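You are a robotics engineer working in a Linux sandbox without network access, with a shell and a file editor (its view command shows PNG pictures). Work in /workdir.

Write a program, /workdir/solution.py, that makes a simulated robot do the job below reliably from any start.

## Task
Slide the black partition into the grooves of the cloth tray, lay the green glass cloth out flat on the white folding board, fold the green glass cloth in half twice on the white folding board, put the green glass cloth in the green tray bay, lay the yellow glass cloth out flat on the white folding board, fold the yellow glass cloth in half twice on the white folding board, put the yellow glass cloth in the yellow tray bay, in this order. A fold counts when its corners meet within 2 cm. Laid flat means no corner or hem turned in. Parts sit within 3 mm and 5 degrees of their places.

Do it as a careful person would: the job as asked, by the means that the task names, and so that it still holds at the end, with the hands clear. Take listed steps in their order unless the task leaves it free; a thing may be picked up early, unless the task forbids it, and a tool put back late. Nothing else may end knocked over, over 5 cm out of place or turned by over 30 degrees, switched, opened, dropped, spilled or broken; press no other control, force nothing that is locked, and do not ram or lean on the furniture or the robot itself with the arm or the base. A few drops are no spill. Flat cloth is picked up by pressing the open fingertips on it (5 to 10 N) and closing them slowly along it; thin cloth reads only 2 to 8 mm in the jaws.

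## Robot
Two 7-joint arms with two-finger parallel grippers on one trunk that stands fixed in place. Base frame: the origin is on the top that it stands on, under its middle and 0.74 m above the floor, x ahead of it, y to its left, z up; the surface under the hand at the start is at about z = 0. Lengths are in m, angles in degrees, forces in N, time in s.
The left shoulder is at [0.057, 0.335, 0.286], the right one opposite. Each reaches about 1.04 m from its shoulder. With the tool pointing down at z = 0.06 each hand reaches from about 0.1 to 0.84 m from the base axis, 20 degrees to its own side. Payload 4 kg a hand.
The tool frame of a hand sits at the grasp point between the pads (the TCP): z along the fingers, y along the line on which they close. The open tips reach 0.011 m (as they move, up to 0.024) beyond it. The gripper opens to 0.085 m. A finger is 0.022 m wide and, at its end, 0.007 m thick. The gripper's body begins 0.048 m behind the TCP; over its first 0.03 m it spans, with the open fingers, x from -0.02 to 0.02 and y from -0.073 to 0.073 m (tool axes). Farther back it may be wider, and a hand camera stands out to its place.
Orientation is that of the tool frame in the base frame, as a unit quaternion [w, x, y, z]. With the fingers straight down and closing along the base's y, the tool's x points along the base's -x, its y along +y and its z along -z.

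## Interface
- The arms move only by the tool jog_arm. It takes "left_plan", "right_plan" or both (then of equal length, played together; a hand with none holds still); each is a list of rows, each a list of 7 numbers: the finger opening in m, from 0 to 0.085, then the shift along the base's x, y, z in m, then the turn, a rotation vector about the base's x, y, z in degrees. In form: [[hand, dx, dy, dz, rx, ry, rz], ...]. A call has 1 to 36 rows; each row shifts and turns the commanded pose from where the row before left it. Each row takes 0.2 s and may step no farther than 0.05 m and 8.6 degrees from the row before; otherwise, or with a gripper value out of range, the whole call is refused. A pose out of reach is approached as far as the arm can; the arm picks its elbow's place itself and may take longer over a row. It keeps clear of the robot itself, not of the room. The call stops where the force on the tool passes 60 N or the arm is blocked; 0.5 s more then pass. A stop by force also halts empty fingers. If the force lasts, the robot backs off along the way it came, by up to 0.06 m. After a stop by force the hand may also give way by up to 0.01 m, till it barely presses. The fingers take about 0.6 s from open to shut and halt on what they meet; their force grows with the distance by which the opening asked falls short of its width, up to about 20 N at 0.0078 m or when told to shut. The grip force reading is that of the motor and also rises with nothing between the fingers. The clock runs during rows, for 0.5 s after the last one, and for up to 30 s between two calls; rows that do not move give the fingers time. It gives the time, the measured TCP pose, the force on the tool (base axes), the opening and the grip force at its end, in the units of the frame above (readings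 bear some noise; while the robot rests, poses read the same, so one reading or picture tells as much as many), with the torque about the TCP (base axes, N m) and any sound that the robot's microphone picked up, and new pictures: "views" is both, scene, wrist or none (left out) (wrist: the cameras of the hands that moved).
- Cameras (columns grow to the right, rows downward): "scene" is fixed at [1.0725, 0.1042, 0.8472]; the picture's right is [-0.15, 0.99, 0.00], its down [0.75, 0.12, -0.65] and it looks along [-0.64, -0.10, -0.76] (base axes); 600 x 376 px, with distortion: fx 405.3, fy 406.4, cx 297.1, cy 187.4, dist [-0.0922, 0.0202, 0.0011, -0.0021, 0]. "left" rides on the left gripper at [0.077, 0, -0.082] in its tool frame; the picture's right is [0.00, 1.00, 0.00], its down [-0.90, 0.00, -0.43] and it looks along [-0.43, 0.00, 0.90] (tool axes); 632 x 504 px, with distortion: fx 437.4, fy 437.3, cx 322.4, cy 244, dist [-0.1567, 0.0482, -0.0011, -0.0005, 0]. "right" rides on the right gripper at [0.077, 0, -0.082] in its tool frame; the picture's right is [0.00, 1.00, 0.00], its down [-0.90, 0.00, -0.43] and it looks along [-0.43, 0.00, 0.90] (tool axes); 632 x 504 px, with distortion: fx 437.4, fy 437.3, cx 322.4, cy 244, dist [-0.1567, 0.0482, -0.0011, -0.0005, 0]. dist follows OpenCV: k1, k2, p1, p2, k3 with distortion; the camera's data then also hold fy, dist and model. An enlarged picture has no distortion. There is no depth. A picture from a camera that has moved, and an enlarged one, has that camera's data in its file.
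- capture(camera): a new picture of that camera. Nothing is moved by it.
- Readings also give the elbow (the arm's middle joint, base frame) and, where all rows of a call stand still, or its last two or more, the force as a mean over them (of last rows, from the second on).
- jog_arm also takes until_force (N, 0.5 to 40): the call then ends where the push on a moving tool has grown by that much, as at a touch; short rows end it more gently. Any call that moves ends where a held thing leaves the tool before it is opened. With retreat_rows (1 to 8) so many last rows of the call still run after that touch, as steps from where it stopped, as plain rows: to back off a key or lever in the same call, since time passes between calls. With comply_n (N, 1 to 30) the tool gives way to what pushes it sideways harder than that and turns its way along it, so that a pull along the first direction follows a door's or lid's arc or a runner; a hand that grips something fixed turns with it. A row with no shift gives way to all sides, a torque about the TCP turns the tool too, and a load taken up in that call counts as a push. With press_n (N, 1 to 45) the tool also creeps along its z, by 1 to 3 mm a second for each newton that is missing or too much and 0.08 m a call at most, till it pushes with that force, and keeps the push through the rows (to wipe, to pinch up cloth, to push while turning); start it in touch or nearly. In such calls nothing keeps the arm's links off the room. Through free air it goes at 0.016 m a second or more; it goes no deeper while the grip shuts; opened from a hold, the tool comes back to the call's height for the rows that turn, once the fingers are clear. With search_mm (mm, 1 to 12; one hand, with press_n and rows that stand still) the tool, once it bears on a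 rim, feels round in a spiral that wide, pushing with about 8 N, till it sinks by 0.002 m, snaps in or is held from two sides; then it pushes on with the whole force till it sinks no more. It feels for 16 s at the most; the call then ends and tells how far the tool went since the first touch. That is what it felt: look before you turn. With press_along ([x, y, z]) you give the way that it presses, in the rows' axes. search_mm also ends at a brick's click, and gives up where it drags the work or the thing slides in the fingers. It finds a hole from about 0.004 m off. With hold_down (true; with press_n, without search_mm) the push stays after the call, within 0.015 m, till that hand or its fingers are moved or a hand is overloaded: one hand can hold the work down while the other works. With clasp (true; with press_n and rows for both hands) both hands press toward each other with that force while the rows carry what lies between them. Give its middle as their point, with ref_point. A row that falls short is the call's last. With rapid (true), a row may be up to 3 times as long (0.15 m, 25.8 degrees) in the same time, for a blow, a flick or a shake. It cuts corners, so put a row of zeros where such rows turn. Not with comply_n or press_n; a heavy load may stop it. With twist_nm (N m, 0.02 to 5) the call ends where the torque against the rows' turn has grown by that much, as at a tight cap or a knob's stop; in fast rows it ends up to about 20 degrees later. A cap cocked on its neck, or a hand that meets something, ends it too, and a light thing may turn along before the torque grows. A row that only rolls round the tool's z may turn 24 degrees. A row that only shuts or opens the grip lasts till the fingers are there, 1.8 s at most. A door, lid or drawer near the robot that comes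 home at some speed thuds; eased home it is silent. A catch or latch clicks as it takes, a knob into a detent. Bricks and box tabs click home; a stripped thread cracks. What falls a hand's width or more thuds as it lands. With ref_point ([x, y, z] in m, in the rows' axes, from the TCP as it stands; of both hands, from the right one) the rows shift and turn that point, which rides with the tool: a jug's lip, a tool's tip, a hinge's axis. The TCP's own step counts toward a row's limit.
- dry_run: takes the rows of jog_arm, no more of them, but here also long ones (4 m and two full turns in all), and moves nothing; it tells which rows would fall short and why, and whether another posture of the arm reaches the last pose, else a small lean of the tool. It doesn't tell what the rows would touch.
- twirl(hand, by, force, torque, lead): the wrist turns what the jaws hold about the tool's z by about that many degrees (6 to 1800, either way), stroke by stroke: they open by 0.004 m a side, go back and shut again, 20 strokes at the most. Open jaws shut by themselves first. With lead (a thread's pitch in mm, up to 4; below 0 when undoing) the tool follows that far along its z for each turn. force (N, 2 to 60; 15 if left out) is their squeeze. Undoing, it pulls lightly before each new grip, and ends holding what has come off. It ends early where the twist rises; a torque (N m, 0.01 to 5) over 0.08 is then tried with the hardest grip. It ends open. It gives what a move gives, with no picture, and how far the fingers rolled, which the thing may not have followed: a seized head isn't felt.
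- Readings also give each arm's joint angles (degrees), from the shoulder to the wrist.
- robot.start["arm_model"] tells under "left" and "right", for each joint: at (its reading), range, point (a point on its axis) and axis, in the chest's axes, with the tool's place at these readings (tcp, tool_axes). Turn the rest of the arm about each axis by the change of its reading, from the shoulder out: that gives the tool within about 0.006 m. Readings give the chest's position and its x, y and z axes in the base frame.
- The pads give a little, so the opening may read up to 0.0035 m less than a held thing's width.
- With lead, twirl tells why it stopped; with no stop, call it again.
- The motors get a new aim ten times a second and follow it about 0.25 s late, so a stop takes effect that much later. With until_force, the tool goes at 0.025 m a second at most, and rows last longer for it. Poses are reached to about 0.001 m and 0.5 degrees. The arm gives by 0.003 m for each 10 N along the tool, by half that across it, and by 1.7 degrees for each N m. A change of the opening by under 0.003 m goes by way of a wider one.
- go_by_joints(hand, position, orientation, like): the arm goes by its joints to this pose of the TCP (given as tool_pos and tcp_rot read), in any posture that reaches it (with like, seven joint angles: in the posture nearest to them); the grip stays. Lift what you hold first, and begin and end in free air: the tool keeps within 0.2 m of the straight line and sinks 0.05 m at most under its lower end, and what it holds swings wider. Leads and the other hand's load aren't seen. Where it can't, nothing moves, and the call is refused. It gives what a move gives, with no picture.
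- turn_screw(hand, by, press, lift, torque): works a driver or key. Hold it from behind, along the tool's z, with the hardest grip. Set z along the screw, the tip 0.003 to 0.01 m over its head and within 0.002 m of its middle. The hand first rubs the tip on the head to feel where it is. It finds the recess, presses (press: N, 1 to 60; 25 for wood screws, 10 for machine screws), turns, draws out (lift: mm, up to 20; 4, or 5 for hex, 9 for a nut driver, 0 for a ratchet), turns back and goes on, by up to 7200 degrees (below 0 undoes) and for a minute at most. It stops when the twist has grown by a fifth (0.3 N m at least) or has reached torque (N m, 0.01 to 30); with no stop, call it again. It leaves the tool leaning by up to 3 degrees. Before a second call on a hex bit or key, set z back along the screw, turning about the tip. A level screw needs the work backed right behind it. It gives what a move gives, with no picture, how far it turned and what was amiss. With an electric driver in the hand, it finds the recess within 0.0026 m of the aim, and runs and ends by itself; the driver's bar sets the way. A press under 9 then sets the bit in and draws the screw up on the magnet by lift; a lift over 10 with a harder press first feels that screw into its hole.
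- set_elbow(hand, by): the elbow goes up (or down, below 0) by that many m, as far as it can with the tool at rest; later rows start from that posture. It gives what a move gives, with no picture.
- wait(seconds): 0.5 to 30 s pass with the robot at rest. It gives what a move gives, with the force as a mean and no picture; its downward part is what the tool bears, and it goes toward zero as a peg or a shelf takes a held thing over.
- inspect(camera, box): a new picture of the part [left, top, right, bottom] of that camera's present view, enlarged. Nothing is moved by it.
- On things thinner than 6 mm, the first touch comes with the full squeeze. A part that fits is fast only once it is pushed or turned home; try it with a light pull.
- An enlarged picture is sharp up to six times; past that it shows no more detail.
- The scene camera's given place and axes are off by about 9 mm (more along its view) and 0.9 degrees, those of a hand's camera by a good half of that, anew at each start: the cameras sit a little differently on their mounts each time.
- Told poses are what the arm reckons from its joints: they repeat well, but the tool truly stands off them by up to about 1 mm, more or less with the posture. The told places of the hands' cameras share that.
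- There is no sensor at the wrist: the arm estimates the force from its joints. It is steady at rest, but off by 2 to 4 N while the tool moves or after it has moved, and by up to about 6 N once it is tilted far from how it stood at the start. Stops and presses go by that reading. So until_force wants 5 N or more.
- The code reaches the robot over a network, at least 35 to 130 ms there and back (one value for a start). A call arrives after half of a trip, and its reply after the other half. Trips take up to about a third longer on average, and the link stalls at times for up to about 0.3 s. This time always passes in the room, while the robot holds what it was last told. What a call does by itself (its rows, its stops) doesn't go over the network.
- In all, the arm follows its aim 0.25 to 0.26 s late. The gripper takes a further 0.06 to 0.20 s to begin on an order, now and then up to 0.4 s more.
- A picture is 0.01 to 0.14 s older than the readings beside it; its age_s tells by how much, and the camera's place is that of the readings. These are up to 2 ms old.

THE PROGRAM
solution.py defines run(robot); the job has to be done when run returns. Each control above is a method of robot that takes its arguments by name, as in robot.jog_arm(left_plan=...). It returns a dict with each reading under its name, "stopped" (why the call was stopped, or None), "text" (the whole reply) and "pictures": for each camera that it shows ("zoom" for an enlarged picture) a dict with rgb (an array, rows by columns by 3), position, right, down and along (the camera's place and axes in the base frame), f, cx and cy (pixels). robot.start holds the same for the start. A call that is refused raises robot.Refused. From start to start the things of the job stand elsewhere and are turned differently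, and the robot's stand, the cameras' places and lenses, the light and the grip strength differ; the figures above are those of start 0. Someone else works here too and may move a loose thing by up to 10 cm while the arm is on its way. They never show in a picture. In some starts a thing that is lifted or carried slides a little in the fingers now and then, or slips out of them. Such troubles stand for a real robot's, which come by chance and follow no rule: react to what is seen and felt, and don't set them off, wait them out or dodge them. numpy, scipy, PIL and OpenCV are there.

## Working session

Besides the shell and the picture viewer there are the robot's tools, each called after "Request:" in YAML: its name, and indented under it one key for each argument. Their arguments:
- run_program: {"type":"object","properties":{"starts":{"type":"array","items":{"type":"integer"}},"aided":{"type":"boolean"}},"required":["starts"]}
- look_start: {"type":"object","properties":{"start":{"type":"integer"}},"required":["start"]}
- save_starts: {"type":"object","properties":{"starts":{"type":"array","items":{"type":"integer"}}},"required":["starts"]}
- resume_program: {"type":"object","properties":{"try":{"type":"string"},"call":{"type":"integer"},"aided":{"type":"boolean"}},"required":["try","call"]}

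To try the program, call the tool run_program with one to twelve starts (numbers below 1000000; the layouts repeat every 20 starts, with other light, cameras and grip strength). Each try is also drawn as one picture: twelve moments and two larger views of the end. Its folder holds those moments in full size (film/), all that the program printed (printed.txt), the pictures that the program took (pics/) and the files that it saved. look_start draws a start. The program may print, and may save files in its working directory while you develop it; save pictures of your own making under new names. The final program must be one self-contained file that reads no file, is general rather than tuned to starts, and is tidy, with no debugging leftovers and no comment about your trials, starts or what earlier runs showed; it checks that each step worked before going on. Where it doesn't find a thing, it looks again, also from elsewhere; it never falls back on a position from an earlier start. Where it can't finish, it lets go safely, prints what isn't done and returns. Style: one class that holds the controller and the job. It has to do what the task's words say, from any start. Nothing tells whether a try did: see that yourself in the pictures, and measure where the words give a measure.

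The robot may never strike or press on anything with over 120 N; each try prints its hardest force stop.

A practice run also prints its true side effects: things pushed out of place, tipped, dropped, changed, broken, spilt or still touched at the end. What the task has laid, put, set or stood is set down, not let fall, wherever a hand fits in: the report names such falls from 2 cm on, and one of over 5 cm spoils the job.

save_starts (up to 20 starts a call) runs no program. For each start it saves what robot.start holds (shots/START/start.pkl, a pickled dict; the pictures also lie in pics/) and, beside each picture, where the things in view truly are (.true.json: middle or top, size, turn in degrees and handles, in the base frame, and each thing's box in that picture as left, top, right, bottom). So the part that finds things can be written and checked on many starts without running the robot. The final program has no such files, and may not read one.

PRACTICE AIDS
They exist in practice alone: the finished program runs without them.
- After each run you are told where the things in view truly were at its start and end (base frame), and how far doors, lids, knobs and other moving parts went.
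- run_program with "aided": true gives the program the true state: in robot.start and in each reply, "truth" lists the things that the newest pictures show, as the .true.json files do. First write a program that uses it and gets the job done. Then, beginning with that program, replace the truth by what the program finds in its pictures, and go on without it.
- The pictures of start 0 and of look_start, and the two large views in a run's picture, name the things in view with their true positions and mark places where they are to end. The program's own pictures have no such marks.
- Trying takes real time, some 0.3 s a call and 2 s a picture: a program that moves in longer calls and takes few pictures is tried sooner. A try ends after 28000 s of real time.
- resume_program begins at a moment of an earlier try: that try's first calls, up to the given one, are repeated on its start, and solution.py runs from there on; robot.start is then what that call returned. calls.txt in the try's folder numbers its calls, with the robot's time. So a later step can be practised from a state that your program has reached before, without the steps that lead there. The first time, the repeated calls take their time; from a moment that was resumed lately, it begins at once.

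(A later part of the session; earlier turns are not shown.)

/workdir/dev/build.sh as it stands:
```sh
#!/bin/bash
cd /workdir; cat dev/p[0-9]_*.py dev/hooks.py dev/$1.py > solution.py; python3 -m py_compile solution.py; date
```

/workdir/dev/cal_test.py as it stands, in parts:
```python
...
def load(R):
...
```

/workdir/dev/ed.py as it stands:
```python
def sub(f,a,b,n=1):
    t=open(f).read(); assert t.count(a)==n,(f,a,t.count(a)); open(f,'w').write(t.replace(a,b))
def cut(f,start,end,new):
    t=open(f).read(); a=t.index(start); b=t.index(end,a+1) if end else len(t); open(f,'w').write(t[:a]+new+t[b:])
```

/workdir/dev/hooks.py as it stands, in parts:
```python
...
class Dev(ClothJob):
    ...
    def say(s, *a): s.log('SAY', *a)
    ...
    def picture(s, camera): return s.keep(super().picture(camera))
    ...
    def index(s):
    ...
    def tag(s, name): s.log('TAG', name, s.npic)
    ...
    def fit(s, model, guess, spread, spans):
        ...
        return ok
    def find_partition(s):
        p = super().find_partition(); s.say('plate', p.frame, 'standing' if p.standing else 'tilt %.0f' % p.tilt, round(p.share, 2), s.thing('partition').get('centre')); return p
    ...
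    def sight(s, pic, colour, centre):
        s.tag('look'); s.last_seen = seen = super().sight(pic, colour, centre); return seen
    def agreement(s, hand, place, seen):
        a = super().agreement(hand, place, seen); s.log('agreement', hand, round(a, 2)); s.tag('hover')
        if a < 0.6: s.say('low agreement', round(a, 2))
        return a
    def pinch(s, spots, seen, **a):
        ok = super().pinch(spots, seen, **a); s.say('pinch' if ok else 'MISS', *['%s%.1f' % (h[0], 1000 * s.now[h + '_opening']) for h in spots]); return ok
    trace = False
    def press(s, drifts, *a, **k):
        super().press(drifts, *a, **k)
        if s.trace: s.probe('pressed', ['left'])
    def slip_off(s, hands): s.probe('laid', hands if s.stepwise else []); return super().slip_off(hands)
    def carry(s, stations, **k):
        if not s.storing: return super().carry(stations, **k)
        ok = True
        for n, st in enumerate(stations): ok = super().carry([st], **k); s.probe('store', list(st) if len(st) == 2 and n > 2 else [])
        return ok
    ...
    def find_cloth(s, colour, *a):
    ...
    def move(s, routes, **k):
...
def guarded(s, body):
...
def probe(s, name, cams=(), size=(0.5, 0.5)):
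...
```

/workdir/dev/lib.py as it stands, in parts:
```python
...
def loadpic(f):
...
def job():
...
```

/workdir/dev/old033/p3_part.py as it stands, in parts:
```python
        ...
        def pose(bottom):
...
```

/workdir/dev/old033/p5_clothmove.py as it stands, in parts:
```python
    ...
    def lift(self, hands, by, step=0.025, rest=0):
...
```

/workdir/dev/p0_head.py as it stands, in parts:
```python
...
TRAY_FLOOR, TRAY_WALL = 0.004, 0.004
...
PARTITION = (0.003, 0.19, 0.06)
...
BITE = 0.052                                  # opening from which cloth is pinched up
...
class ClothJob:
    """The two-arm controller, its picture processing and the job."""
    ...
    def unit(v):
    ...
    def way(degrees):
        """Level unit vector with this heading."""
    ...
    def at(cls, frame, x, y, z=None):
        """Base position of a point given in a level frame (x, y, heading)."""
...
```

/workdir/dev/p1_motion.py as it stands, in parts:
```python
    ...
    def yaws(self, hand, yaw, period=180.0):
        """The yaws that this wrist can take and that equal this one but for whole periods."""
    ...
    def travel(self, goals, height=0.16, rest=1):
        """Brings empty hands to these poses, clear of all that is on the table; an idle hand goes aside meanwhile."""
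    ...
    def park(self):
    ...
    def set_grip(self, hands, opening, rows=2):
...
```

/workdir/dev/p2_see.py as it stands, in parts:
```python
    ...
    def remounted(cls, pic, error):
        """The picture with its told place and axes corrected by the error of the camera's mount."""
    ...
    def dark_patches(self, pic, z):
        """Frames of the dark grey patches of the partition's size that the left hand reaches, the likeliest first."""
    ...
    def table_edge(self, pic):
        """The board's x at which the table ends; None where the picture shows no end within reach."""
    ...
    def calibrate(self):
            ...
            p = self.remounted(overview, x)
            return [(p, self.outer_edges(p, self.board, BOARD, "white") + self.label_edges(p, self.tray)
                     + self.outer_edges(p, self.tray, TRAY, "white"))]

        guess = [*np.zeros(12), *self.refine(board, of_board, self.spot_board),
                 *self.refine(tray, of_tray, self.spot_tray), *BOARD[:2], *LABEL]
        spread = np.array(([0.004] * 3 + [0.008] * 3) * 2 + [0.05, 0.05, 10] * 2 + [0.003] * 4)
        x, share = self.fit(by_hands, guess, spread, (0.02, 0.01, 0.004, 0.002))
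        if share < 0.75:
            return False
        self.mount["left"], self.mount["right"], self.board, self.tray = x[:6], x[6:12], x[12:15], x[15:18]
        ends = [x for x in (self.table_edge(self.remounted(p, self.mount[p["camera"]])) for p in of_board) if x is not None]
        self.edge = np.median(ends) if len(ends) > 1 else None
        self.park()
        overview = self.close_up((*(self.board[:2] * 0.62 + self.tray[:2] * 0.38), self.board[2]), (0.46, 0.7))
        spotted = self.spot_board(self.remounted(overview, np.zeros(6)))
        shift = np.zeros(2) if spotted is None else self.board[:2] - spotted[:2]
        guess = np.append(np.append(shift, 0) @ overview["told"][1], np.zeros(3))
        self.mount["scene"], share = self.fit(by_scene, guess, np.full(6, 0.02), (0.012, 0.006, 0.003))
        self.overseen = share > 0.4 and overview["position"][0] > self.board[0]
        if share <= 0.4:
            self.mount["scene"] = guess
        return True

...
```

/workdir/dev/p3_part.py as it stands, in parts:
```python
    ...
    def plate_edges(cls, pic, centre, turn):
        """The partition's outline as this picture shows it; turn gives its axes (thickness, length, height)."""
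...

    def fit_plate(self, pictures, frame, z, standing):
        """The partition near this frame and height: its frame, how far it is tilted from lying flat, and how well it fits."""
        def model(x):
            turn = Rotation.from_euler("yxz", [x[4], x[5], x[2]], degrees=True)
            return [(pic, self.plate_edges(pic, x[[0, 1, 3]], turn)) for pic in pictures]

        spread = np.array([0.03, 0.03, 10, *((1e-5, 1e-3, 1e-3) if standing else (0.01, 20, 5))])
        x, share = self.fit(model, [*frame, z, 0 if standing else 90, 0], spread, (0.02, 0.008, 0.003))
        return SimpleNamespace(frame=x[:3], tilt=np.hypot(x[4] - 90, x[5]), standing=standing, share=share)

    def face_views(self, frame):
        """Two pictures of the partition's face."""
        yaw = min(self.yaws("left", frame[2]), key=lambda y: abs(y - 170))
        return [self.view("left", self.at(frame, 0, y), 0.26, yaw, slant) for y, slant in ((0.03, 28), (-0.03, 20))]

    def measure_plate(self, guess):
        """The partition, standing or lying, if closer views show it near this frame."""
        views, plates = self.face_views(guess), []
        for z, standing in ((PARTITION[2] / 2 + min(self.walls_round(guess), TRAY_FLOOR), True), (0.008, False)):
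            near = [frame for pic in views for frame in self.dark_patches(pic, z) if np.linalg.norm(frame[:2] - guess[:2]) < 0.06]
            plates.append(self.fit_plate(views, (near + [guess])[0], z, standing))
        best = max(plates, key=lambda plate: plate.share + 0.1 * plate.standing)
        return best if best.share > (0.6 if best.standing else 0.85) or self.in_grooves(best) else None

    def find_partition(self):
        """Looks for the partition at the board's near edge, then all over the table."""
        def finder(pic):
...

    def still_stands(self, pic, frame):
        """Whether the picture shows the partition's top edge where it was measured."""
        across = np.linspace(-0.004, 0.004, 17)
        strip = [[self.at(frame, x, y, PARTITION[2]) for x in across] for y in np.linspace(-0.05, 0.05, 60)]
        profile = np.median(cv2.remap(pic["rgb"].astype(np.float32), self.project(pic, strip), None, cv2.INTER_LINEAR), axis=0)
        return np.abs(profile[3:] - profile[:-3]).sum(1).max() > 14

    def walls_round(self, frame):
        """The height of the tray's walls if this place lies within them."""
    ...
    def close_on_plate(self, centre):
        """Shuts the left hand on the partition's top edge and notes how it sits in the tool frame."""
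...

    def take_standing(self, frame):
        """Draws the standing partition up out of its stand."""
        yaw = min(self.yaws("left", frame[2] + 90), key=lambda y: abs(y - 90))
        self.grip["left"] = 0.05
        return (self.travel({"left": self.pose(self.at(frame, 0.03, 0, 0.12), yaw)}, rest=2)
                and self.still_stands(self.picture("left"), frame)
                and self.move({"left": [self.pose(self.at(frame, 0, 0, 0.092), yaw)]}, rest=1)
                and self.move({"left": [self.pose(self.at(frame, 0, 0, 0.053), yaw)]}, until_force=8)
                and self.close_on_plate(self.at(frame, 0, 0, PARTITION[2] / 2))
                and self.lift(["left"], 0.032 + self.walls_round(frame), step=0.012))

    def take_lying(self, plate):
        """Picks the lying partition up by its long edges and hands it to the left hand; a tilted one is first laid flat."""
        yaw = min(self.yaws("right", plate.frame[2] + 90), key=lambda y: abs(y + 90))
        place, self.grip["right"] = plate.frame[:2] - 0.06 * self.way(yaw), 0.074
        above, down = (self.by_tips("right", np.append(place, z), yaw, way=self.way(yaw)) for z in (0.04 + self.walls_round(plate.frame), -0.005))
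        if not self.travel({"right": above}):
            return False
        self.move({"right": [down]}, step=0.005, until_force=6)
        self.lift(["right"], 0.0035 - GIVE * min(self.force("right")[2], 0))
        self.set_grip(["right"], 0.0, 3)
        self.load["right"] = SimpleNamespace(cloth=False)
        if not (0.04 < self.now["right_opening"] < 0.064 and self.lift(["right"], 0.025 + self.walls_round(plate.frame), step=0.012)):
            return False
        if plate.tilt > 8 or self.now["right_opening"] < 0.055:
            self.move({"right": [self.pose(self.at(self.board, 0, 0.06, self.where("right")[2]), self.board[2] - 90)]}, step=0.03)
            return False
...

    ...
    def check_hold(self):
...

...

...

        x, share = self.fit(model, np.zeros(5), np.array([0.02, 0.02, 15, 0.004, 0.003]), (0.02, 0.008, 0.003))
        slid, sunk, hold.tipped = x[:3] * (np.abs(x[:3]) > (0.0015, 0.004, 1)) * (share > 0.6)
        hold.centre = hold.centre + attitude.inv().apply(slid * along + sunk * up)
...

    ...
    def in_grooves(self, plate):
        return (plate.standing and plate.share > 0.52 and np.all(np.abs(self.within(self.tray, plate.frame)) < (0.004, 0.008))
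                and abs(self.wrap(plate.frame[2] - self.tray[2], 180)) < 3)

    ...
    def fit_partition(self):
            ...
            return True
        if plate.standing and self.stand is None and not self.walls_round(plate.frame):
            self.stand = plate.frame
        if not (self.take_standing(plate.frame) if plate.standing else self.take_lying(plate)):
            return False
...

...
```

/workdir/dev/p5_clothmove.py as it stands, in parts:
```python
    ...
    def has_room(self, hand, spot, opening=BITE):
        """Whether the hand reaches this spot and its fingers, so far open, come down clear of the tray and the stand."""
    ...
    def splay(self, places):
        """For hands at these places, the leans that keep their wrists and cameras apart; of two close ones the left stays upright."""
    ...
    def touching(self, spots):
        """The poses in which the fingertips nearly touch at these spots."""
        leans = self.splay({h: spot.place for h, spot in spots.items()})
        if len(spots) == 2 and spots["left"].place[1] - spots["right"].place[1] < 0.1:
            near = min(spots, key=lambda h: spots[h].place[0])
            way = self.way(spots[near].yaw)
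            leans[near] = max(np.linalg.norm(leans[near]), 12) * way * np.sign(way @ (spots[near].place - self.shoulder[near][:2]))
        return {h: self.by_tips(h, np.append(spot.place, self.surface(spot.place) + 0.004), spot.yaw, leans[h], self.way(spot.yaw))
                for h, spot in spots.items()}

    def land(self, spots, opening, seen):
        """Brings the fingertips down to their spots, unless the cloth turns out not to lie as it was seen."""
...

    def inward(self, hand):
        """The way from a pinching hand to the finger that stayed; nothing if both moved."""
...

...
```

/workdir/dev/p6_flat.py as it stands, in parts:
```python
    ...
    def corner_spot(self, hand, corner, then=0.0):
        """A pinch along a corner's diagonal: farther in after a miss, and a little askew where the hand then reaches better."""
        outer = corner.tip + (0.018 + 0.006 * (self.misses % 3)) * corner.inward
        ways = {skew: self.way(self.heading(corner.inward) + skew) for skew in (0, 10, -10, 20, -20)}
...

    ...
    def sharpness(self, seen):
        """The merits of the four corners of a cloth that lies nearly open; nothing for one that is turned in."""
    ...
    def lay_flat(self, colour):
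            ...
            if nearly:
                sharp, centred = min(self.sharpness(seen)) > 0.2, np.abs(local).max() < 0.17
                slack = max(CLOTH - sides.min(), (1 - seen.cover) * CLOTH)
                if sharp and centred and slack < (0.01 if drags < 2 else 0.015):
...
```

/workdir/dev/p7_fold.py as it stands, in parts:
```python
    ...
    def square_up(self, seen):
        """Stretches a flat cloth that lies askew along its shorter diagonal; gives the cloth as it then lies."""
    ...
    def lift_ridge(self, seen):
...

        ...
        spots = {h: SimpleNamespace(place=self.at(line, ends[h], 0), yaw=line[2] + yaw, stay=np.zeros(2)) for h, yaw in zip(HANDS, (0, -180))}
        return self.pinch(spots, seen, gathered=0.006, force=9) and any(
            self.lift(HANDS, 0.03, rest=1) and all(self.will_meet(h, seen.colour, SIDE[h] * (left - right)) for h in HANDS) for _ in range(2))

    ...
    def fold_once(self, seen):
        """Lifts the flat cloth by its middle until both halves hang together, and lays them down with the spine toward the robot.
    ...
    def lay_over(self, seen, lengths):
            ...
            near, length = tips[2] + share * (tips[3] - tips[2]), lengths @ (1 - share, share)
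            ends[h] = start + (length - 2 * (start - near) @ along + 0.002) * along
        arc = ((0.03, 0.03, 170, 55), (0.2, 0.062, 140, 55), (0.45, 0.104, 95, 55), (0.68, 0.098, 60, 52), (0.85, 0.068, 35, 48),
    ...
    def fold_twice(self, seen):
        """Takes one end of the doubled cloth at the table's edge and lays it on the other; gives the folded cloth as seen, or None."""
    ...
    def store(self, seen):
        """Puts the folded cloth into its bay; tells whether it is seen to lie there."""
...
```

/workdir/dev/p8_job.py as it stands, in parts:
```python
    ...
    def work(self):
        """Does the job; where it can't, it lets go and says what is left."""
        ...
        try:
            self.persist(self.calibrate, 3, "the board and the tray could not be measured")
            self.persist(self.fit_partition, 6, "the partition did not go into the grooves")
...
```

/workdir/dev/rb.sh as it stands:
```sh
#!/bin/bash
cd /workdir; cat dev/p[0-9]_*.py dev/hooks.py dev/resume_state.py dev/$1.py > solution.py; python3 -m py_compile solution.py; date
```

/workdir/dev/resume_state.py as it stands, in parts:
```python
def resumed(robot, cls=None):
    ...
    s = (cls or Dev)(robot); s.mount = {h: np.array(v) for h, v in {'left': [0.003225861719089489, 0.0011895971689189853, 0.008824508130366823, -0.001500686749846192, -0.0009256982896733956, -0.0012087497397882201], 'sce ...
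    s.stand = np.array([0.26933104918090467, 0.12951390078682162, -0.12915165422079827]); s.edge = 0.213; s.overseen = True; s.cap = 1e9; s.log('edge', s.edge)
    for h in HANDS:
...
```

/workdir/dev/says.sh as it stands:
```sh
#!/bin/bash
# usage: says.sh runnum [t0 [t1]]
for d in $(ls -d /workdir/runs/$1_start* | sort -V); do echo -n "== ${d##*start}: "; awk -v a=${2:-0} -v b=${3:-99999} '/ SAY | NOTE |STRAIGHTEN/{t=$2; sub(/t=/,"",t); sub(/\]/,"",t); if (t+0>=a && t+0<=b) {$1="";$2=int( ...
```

```bash
cd /workdir/dev; cat > /tmp/x.py <<'E'
from ed import *
f='p3_part.py'
cut(f,'    def fit_plate(','    def face_views','''    def fit_plate(self, pictures, frame, z, standing, pitch=0.0):
        """The partition near this frame and height, standing or lying; with a pitch, one of its ends is up on a wall of the tray."""
        def model(x):
            turn = Rotation.from_euler("yxz", [x[4], x[5], x[2]], degrees=True)
            return [(pic, self.plate_edges(pic, x[[0, 1, 3]], turn)) for pic in pictures]

        upright = standing and not pitch
        spread = np.array([0.03, 0.03, 10, *((1e-5, 1e-3, 1e-3) if upright else (0.01, 3 if standing else 20, 5))])
        x, share = self.fit(model, [*frame, z, 0 if standing else 90, pitch], spread, (0.02, 0.008, 0.003))
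        return SimpleNamespace(frame=x[:3], z=x[3], tilt=np.hypot(x[4] - 90, x[5]), standing=standing, upright=upright, share=share)

''')
cut(f,'        views, plates = self.face_views(guess), []','    def find_partition','''        views, plates = self.face_views(guess), []
        for z, *posture in ((PARTITION[2] / 2 + min(self.walls_round(guess), TRAY_FLOOR), True), (0.008, False),
                            (0.053, True, 13), (0.053, True, -13), (0.025, False, 13), (0.025, False, -13)):
            near = [frame for pic in views for frame in self.dark_patches(pic, z) if np.linalg.norm(frame[:2] - guess[:2]) < 0.06]
            plates.append(self.fit_plate(views, (near + [guess])[0], z, *posture))
        best = max(plates, key=lambda plate: plate.share + 0.15 * plate.upright)
        return best if best.share > (0.6 if best.upright else 0.8) or self.in_grooves(best) else None

''')
cut(f,'    def take_standing','    def take_lying','''    def take_standing(self, plate):
        """Draws the standing partition up out of what holds it."""
        frame, self.grip["left"] = plate.frame, 0.05
        yaw = min(self.yaws("left", frame[2] + 90), key=lambda y: abs(y - 90))
        return (self.travel({"left": self.pose(self.at(frame, 0.03, 0, plate.z + 0.09), yaw)}, rest=2)
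                and (not plate.upright or self.still_stands(self.picture("left"), plate))
                and self.move({"left": [self.pose(self.at(frame, 0, 0, plate.z + 0.062), yaw)]}, rest=1)
                and self.move({"left": [self.pose(self.at(frame, 0, 0, plate.z + 0.023), yaw)]}, until_force=8)
                and self.close_on_plate(self.at(frame, 0, 0, plate.z))
                and self.lift(["left"], 0.032 + self.walls_round(frame), step=0.012))

''')
sub(f,'def still_stands(self, pic, frame):','def still_stands(self, pic, plate):')
sub(f,'[[self.at(frame, x, y, PARTITION[2]) for x in across]','[[self.at(plate.frame, x, y, plate.z + PARTITION[2] / 2) for x in across]')
sub(f,'        x, share = self.fit(model, np.zeros(5), np.array([0.02, 0.02, 15, 0.004, 0.003]), (0.02, 0.008, 0.003))\n',
'''        spread = np.array([0.02, 0.02, 15, 0.004, 0.003])
        for slid, tipped in itertools.product((0, 0.03, -0.03, 0.06, -0.06), (0, 20, -20)):
            x, share = self.fit(model, [slid, 0, tipped, 0, 0], spread, (0.02, 0.008, 0.003))
            if share > 0.6:
                break
''')
sub(f,'return (plate.standing and plate.share > 0.52','return (plate.upright and plate.share > 0.52')
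sub(f,'if plate.standing and self.stand is None and','if plate.upright and self.stand is None and')
sub(f,'self.take_standing(plate.frame) if','self.take_standing(plate) if')

f='p5_clothmove.py'
sub(f,'''        leans = self.splay({h: spot.place for h, spot in spots.items()})
''','''        leans = self.splay({h: spot.place for h, spot in spots.items()})
        for h, lean in leans.items():
            across = self.way(spots[h].yaw)
            if abs(self.unit(lean) @ across) > 0.35:                 # leaning across the jaws keeps both tips level
                leans[h] = across * np.clip(lean @ lean / (lean @ across), -18, 18)
''')
cut(f,'    def pinch(','    def inward','''    def pinch(self, spots, seen, firm=False):
        """Pinches cloth up: gathers it to a ridge while pressing, eases off, and shuts on the ridge.

        After a miss it presses more firmly, and then it takes a wider bite as well."""
        extra = 0.014 * (self.misses % 3 == 2)
        opening, (gathered, force) = BITE + extra, (0.006, 9.0) if firm or self.misses else (0.016, 7.5)
        spots = {h: SimpleNamespace(place=spot.place + extra / 2 * spot.stay, yaw=spot.yaw, stay=spot.stay) for h, spot in spots.items()}
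        if not (all(self.has_room(h, spot) for h, spot in spots.items()) and self.land(spots, opening, seen)):
            return False
        self.press({h: spot.stay * (opening - gathered) / 2 for h, spot in spots.items()}, 5, force, gathered)
        self.lift(spots, 0.0016)
        self.set_grip(spots, 0.0, 1)
        for h, spot in spots.items():
            self.load[h] = SimpleNamespace(cloth=True, opening=opening, stay=spot.stay @ self.way(spot.yaw + 90))
        self.lift(spots, 0.02, step=0.01)
        caught = all(self.now[h + "_opening"] > 0.00155 for h in spots)
        self.misses = 0 if caught else self.misses + 1
        return caught

''')
f='p6_flat.py'
sub(f,'''diagonal: farther in after a miss, and a little askew where the hand then reaches better."""
        outer = corner.tip + (0.018 + 0.006 * (self.misses % 3)) * corner.inward''','''diagonal, or a little askew where the hand then reaches better."""
        outer = corner.tip + 0.018 * corner.inward''')
sub(f,'''                sharp, centred = min(self.sharpness(seen)) > 0.2, np.abs(local).max() < 0.17
''','''                sharp, centred = min(self.sharpness(seen)) > 0.2 or (stuck > 0 and short.max() < 0.0075), np.abs(local).max() < 0.17
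''')
sub('p7_fold.py','self.pinch(spots, seen, gathered=0.006, force=9)','self.pinch(spots, seen, firm=True)')

f='p2_see.py'
sub(f,'''        if share < 0.75:
            return False
        self.mount["left"], self.mount["right"], self.board, self.tray = x[:6], x[6:12], x[12:15], x[15:18]
        ends = [x for x in (self.table_edge(self.remounted(p, self.mount[p["camera"]])) for p in of_board) if x is not None]
        self.edge = np.median(ends) if len(ends) > 1 else None
        self.park()
''','''        self.mount["left"], self.mount["right"], self.board, self.tray = x[:6], x[6:12], x[12:15], x[15:18]
        ends = [x for x in (self.table_edge(self.remounted(p, self.mount[p["camera"]])) for p in of_board) if x is not None]
        if share < 0.75 or not ends:
            return False
        self.edge = np.median(ends)
        self.park()
''')
sub('p8_job.py','"the board and the tray could not be measured"','''"the board, the tray and the table's edge could not be measured"''')

f='hooks.py'
sub(f,'''        ok = super().pinch(spots, seen, **a); s.say('pinch' if ok else 'MISS', *''','''        m = s.misses
        if s.always_firm: a['firm'] = True
        s.pinching = len(spots) == 2; ok = super().pinch(spots, seen, **a); s.pinching = False; s.say(('pinch' if ok else 'MISS') + ('*' if a.get('firm') else '') + '+' * m, *''')
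sub(f,'''    trace = False
''','''    trace = always_firm = pinching = False
''')
sub(f,'''        if s.trace: s.probe('pressed', ['left'])
''','''        if s.trace: s.probe('pressed', ['left'])
        if s.pinching and s.known:
            for h in drifts: s.picture(h); s.tag('gathered')
''')
E
PYTHONPATH=. python3 /tmp/x.py; cat > /tmp/pv.py <<'E'
from lib import *
import time
s = job()
R='/workdir/runs/054_start319/p%03d.pkl'
p = loadpic(R % 46); s.board, s.tray = p['board'], p['tray']
for a, b, g in ((46,47,[0.4594,0.3634,-6.6]), (52,53,[0.4567,0.3645,-8.26]), (57,58,[0.4561,0.3651,-8.9]), (43,44,[0.368,0.3023,-89.96]), (48,49,[0.561,0.5093,-89.96]), (55,56,[0.3766,0.5103,-91.8]), (27,28,[0.4573,0.1345,0.29]), (21,22,[0.2695,0.1305,0])):
    s.face_views = lambda f: [loadpic(R % a), loadpic(R % b)]
    fp = ClothJob.fit_plate; out = []
    def spy(*k): r = fp(s, *k); out.append('%.2f' % r.share); return r
    s.fit_plate = spy; t = time.time(); r = s.measure_plate(np.array(g)); print(a, out, r, round(time.time() - t, 1))
E
PYTHONPATH=.:$PYTHONPATH python3 /tmp/pv.py; python3 state.py 054_start314; sed -i 's/s.cap = 1e9;/s.overseen = True; s.cap = 1e9;/' resume_state.py; cat > r14.py <<'E'
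class V(Dev):
    colour = 'green'; stepwise = False
def body(s):
    seen = s.find_cloth('green')
    doubled = s.fold_once(s.square_up(seen))
    folded = doubled and s.fold_twice(doubled)
    if folded: s.say('store', s.store(folded))
def run(robot):
    s = resumed(robot, V); s.cap = 420; guarded(s, body)
E
./rb.sh r14
```

```text
46 ['0.35', '0.35', '0.96', '0.96', '0.28', '0.41'] namespace(frame=array([ 0.469 ,  0.3684, -0.4016]), z=np.float64(0.05423286379433402), tilt=np.float64(90.71288450187313), standing=True, upright=False, share=np.float64(0.9646464646464646)) 1.8
52 ['0.46', '0.39', '0.95', '0.95', '0.38', '0.37'] namespace(frame=array([ 0.4686,  0.3683, -0.6014]), z=np.float64(0.05399545270056095), tilt=np.float64(90.75360358036168), standing=True, upright=False, share=np.float64(0.9487179487179487)) 2.0
57 ['0.41', '0.40', '0.96', '0.96', '0.38', '0.40'] namespace(frame=array([ 0.4693,  0.3682, -0.478 ]), z=np.float64(0.05485930451412101), tilt=np.float64(90.57734080707341), standing=True, upright=False, share=np.float64(0.9612903225806452)) 2.1
43 ['0.16', '0.44', '0.25', '0.29', '0.28', '0.43'] None 2.3
48 ['0.53', '0.54', '0.26', '0.40', '0.31', '0.31'] None 1.6
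55 ['0.48', '0.47', '0.18', '0.29', '0.30', '0.30'] None 1.7
27 ['0.19', '0.99', '0.24', '0.48', '0.99', '0.99'] namespace(frame=array([0.4522, 0.1335, 0.2297]), z=np.float64(0.005990445124659535), tilt=np.float64(0.5233655133170438), standing=False, upright=False, share=np.float64(0.995)) 1.8
21 ['0.86', '0.25', '0.93', '0.92', '0.14', '0.18'] namespace(frame=array([ 0.2695,  0.1305, -0.0299]), z=np.float64(0.029999822076798757), tilt=np.float64(89.99999716827226), standing=True, upright=True, share=np.float64(0.8556149732620321)) 2.1
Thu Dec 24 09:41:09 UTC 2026
```

```bash
cd /workdir/dev; cat > /tmp/x.py <<'E'
from ed import *
f='p3_part.py'
cut(f,'        views, plates = self.face_views(guess), []','    def find_partition','''        def fitted(z, *posture):
            near = [frame for pic in views for frame in self.dark_patches(pic, z) if np.linalg.norm(frame[:2] - guess[:2]) < 0.06]
            return self.fit_plate(views, (near + [guess])[0], z, *posture)

        views = self.face_views(guess)
        level = ((PARTITION[2] / 2 + min(self.walls_round(guess), TRAY_FLOOR), True), (0.008, False))
        astride = ((0.053, True, 13), (0.053, True, -13), (0.025, False, 13), (0.025, False, -13))
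        for postures in (level, astride):
            best = max((fitted(*posture) for posture in postures), key=lambda plate: plate.share + 0.1 * plate.upright)
            if best.share > (0.6 if best.upright else 0.85) or self.in_grooves(best):
                return best
        return None

''')
E
PYTHONPATH=. python3 /tmp/x.py; PYTHONPATH=.:$PYTHONPATH python3 /tmp/pv.py | cut -c1-150; ./rb.sh r14
```

```text
46 ['0.35', '0.35', '0.96', '0.96', '0.28', '0.41'] namespace(frame=array([ 0.469 ,  0.3684, -0.4016]), z=np.float64(0.05423286379433402), tilt=np.flo
52 ['0.46', '0.39', '0.95', '0.95', '0.38', '0.37'] namespace(frame=array([ 0.4686,  0.3683, -0.6014]), z=np.float64(0.05399545270056095), tilt=np.flo
57 ['0.41', '0.40', '0.96', '0.96', '0.38', '0.40'] namespace(frame=array([ 0.4693,  0.3682, -0.478 ]), z=np.float64(0.05485930451412101), tilt=np.flo
43 ['0.16', '0.44', '0.25', '0.29', '0.28', '0.43'] None 1.8
48 ['0.53', '0.54', '0.26', '0.40', '0.31', '0.31'] None 1.5
55 ['0.48', '0.47', '0.18', '0.29', '0.30', '0.30'] None 1.7
27 ['0.19', '0.99'] namespace(frame=array([0.4522, 0.1335, 0.2297]), z=np.float64(0.005990445124659535), tilt=np.float64(0.5233655133170438), standing
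21 ['0.86', '0.25'] namespace(frame=array([ 0.2695,  0.1305, -0.0299]), z=np.float64(0.029999822076798757), tilt=np.float64(89.99999716827226), standi
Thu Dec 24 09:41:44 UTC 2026
```

Request:
resume_program:
  try: "054_start314"
  call: 118
  aided: true

```text
start 314: the program ran to its end; ended at 338 s after 86 calls; force stops 0; side effects: none; picture: runs/062_start314/film.png
truly, at the start (base frame, m): partition middle [0.32, 0.18, 0.03], turned 90.0 degrees; green glass cloth middle [0.588, -0.19, 0.016], its own corners [[0.579, -0.211, 0.001], [0.696, -0.187, 0.001], [0.58, -0.187, 0.003], [0.574, -0.176, 0.003]], 36% lying open; white folding board top [0.535, 0.155, 0.005], turned 90.0 degrees; green tray bay top [0.614, 0.465, 0.004], turned 90.0 degrees; yellow glass cloth middle [0.328, -0.196, 0.014], its own corners [[0.242, -0.178, 0.003], [0.349, -0.127, 0.001], [0.255, -0.245, 0.001], [0.231, -0.164, 0.001]], 29% lying open; yellow tray bay top [0.426, 0.465, 0.004], turned 90.0 degrees; cloth tray middle [0.52, 0.465, 0.018], turned 90.0 degrees
truly, at the end (base frame, m): partition middle [0.52, 0.465, 0.034], turned 90.0 degrees; green glass cloth middle [0.607, 0.481, 0.01], its own corners [[0.686, 0.543, 0.005], [0.68, 0.528, 0.011], [0.681, 0.535, 0.008], [0.678, 0.539, 0.007]], 26% lying open; white folding board top [0.535, 0.155, 0.005], turned 90.0 degrees; green tray bay top [0.614, 0.465, 0.004], turned 90.0 degrees; yellow glass cloth middle [0.328, -0.196, 0.014], its own corners [[0.242, -0.178, 0.003], [0.349, -0.127, 0.001], [0.255, -0.245, 0.001], [0.231, -0.164, 0.001]], 29% lying open; yellow tray bay top [0.426, 0.465, 0.004], turned 90.0 degrees; cloth tray middle [0.52, 0.465, 0.018], turned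 90.0 degrees
```

```bash
cd /workdir/dev; ./says.sh 062 | tr ';' '\n'; python3 tags2.py 5 380 look,hung,zoomfold2 0 999 062_start314
```

```text
== 314:  200 g 0.99/1.0 [270 271 270 278] [0 0 0 1] [1. 0.7 0.5 0.9] in [-1, -3, -3, -2]
 200 P flat 0:(-121 142 6) 1:(-121 -131 6) 2:(159 -135 9) 3:(158 138 6) |
 200 diag -7.4
 211 g 0.98/1.0 [271 272 271 281] [1 1 0 4] [1. 1. 0.6 0.9] in [-1, -3, -3, -2]
 224 pinch* l2.3 r2.3
 225 mis l [4.9 1. ] span 183
 225 mis r [-1.8 -2.3] span 193
 232 P laid 0:(122 147 6) 1:(123 -133 6) 2:(122 -130 10) 3:(115 142 9) | l(0 129 16)o2.3 r(1 -129 14)o2.3
 237 STRAIGHTEN go_ r
 242 g 0.49/0.52
 242 FOLD1 True
 242 fold1 [145 286] [[-7, -5, 3], [-1, 3, 3]]
 258 g 0.45/0.52
 258 P store 0:(-36 -2 6) 1:(235 -9 -17) 2:(236 -10 -14) 3:(-31 -9 8) |
 258 tips [[215, -148], [220, -13], [-36, -2], [-33, -144]]
 279 clamp2 l2.3 F[1, -2, 1] x0 r2.7 F[-1, 1, 2] x1
 279 P store 0:(-35 -2 6) 1:(242 -19 15) 2:(242 -17 17) 3:(-30 -9 9) | l(236 -35 5)o2.3 r(238 -125 4)o2.7
 279 lengths [279. 282.]
 285 F [[1, 0, 0], [0, 0, 0]]
 285 P laid 0:(-37 -3 6) 1:(-35 -16 37) 2:(-28 -12 39) 3:(-33 -9 9) | l(-25 -28 23)o2.3 r(-21 -116 23)o2.3
 289 P released 0:(-37 -3 6) 1:(-33 -6 11) 2:(-32 -2 8) 3:(-33 -8 8) | l(-26 10 66)o13.7 r(-21 -154 66)o13.7
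 292 g 0.25/0.27
 292 fold2 [140 145] max 7 [[-3, 2, -2], [2, 3, 0], [1, -3, 0], [1, -1, 3]]
 292 FOLD2 True
 310 g 0.24/0.27
 310 P store 0:(240 -7 -7) 1:(239 -14 1) 2:(241 -13 -5) 3:(235 -11 -3) |
 310 tips [[241, -146], [235, -9], [102, -11], [104, -135]]
 322 clamp4 l4.4 F[0, -2, 4] x-0
 322 P store 0:(241 -14 22) 1:(241 -19 22) 2:(243 -18 22) 3:(236 -17 21) | l(235 -41 6)o4.4
 322 clamped 4.4
 322 P store 0:(241 -14 22) 1:(241 -19 22) 2:(243 -18 22) 3:(236 -17 21) | l(235 -41 6)o4.4
 322 clamp max 7 [[-4, 0, -1], [1, 3, 0], [1, -2, 0], [3, -1, 0]]
 332 P laid 0:(139 363 49) 1:(138 359 47) 2:(140 360 48) 3:(135 362 47) | l(133 345 23)o4.0
 335 lay_in_bay True
 337 P bay 0:(151 388 5) 1:(145 373 11) 2:(146 380 8) 3:(143 384 7) |
 337 bay max 17 [[5, 7, -3], [-3, 3, -1], [0, -1, 0], [-1, -8, 3]]
 337 walls [0. 0.]
 337 store True
 337 END
```

View /workdir/pics/m.png

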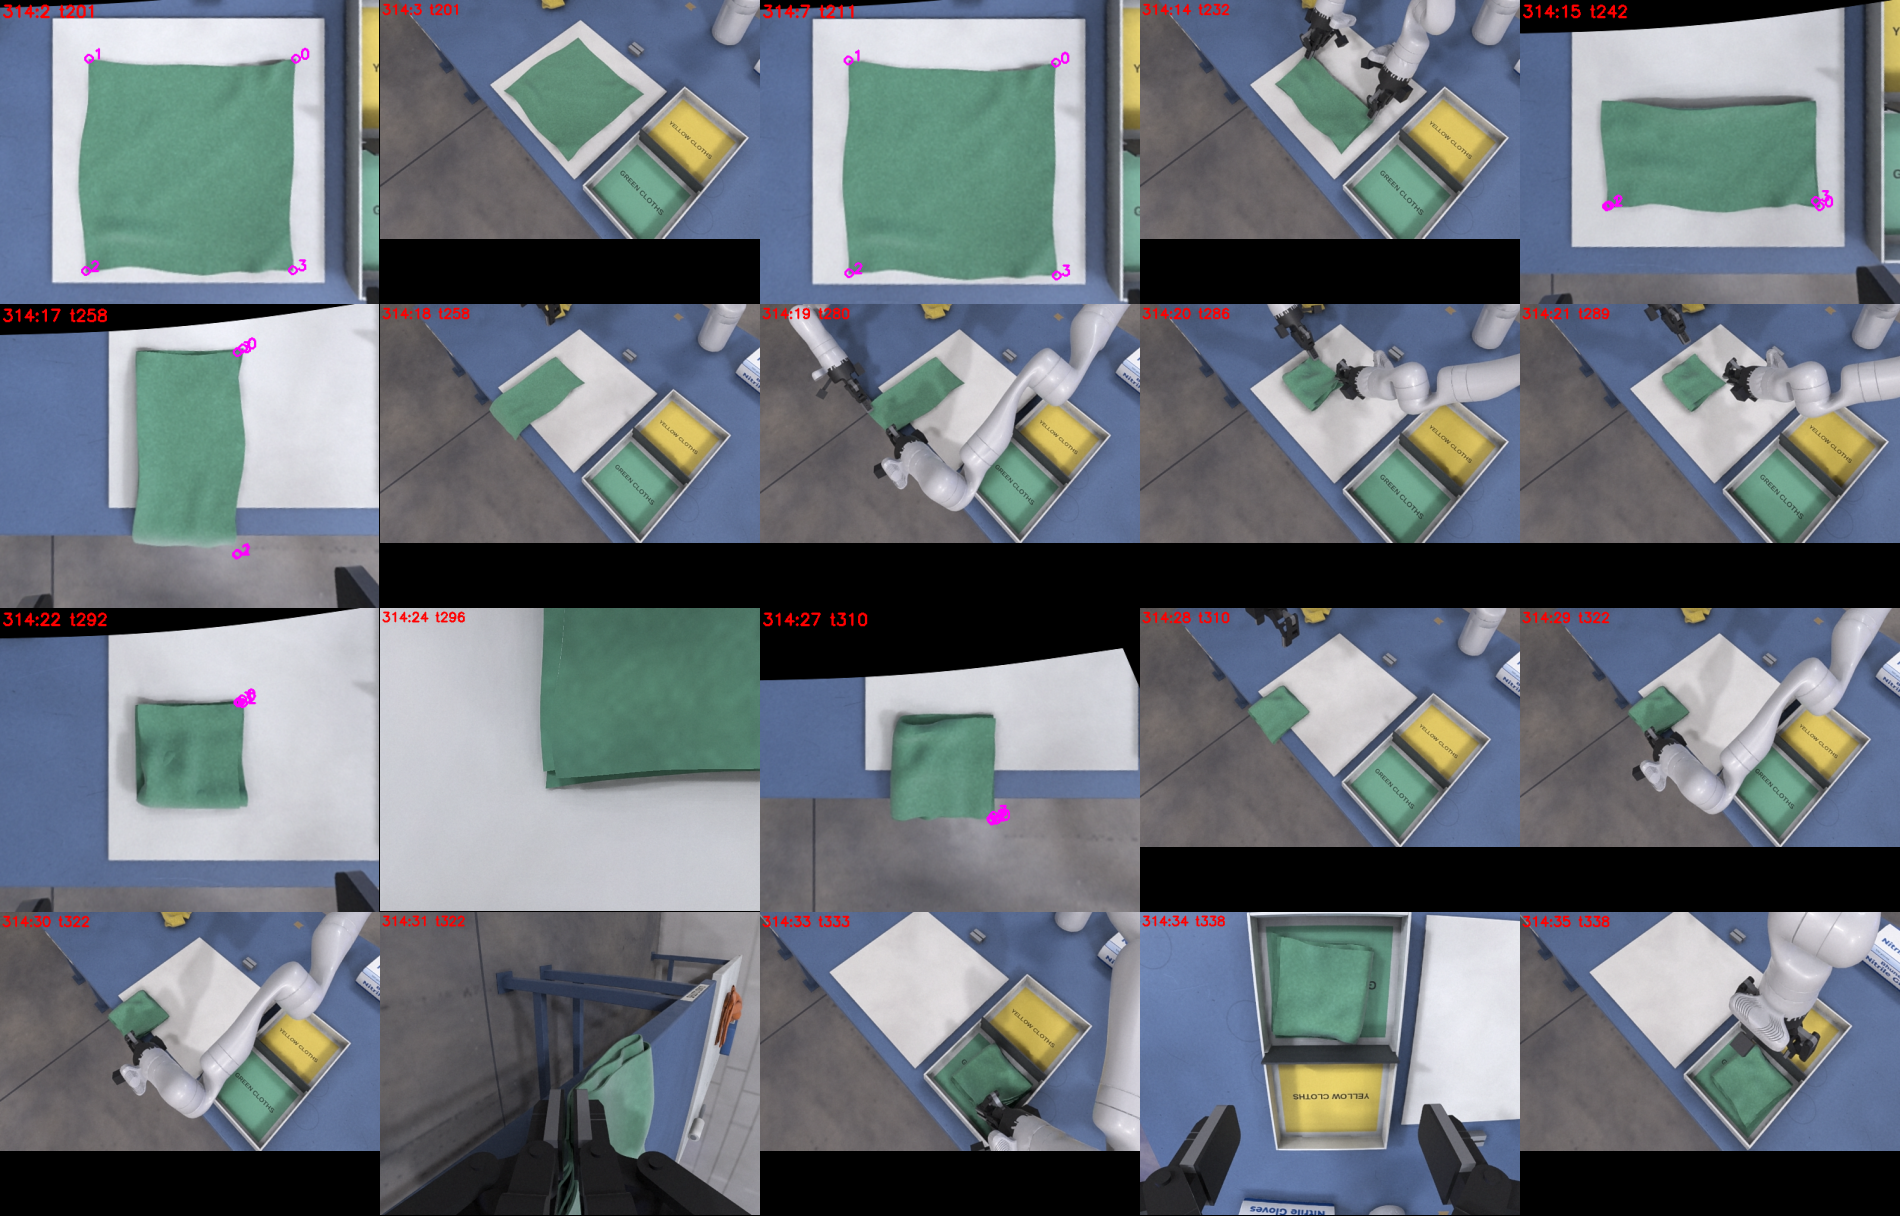

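```bash
cd /workdir/dev; sed -i 's/@ along + 0.002) \* along/@ along - 0.003) * along/' p7_fold.py; grep -c "along - 0.003" p7_fold.py; cat > e29.py <<'E'
def run(robot):
    s = Dev(robot); s.cap = 950; s.always_firm = s.index() % 2 == 0; s.say('firm', s.always_firm); guarded(s, lambda s: s.work())
E
cat p[0-9]_*.py run_final.txt > /tmp/f.py; python3 -m pyflakes /tmp/f.py; ./build.sh e29
```

```text
1
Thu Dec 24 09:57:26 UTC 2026
python3.13: No module named pyflakes
```

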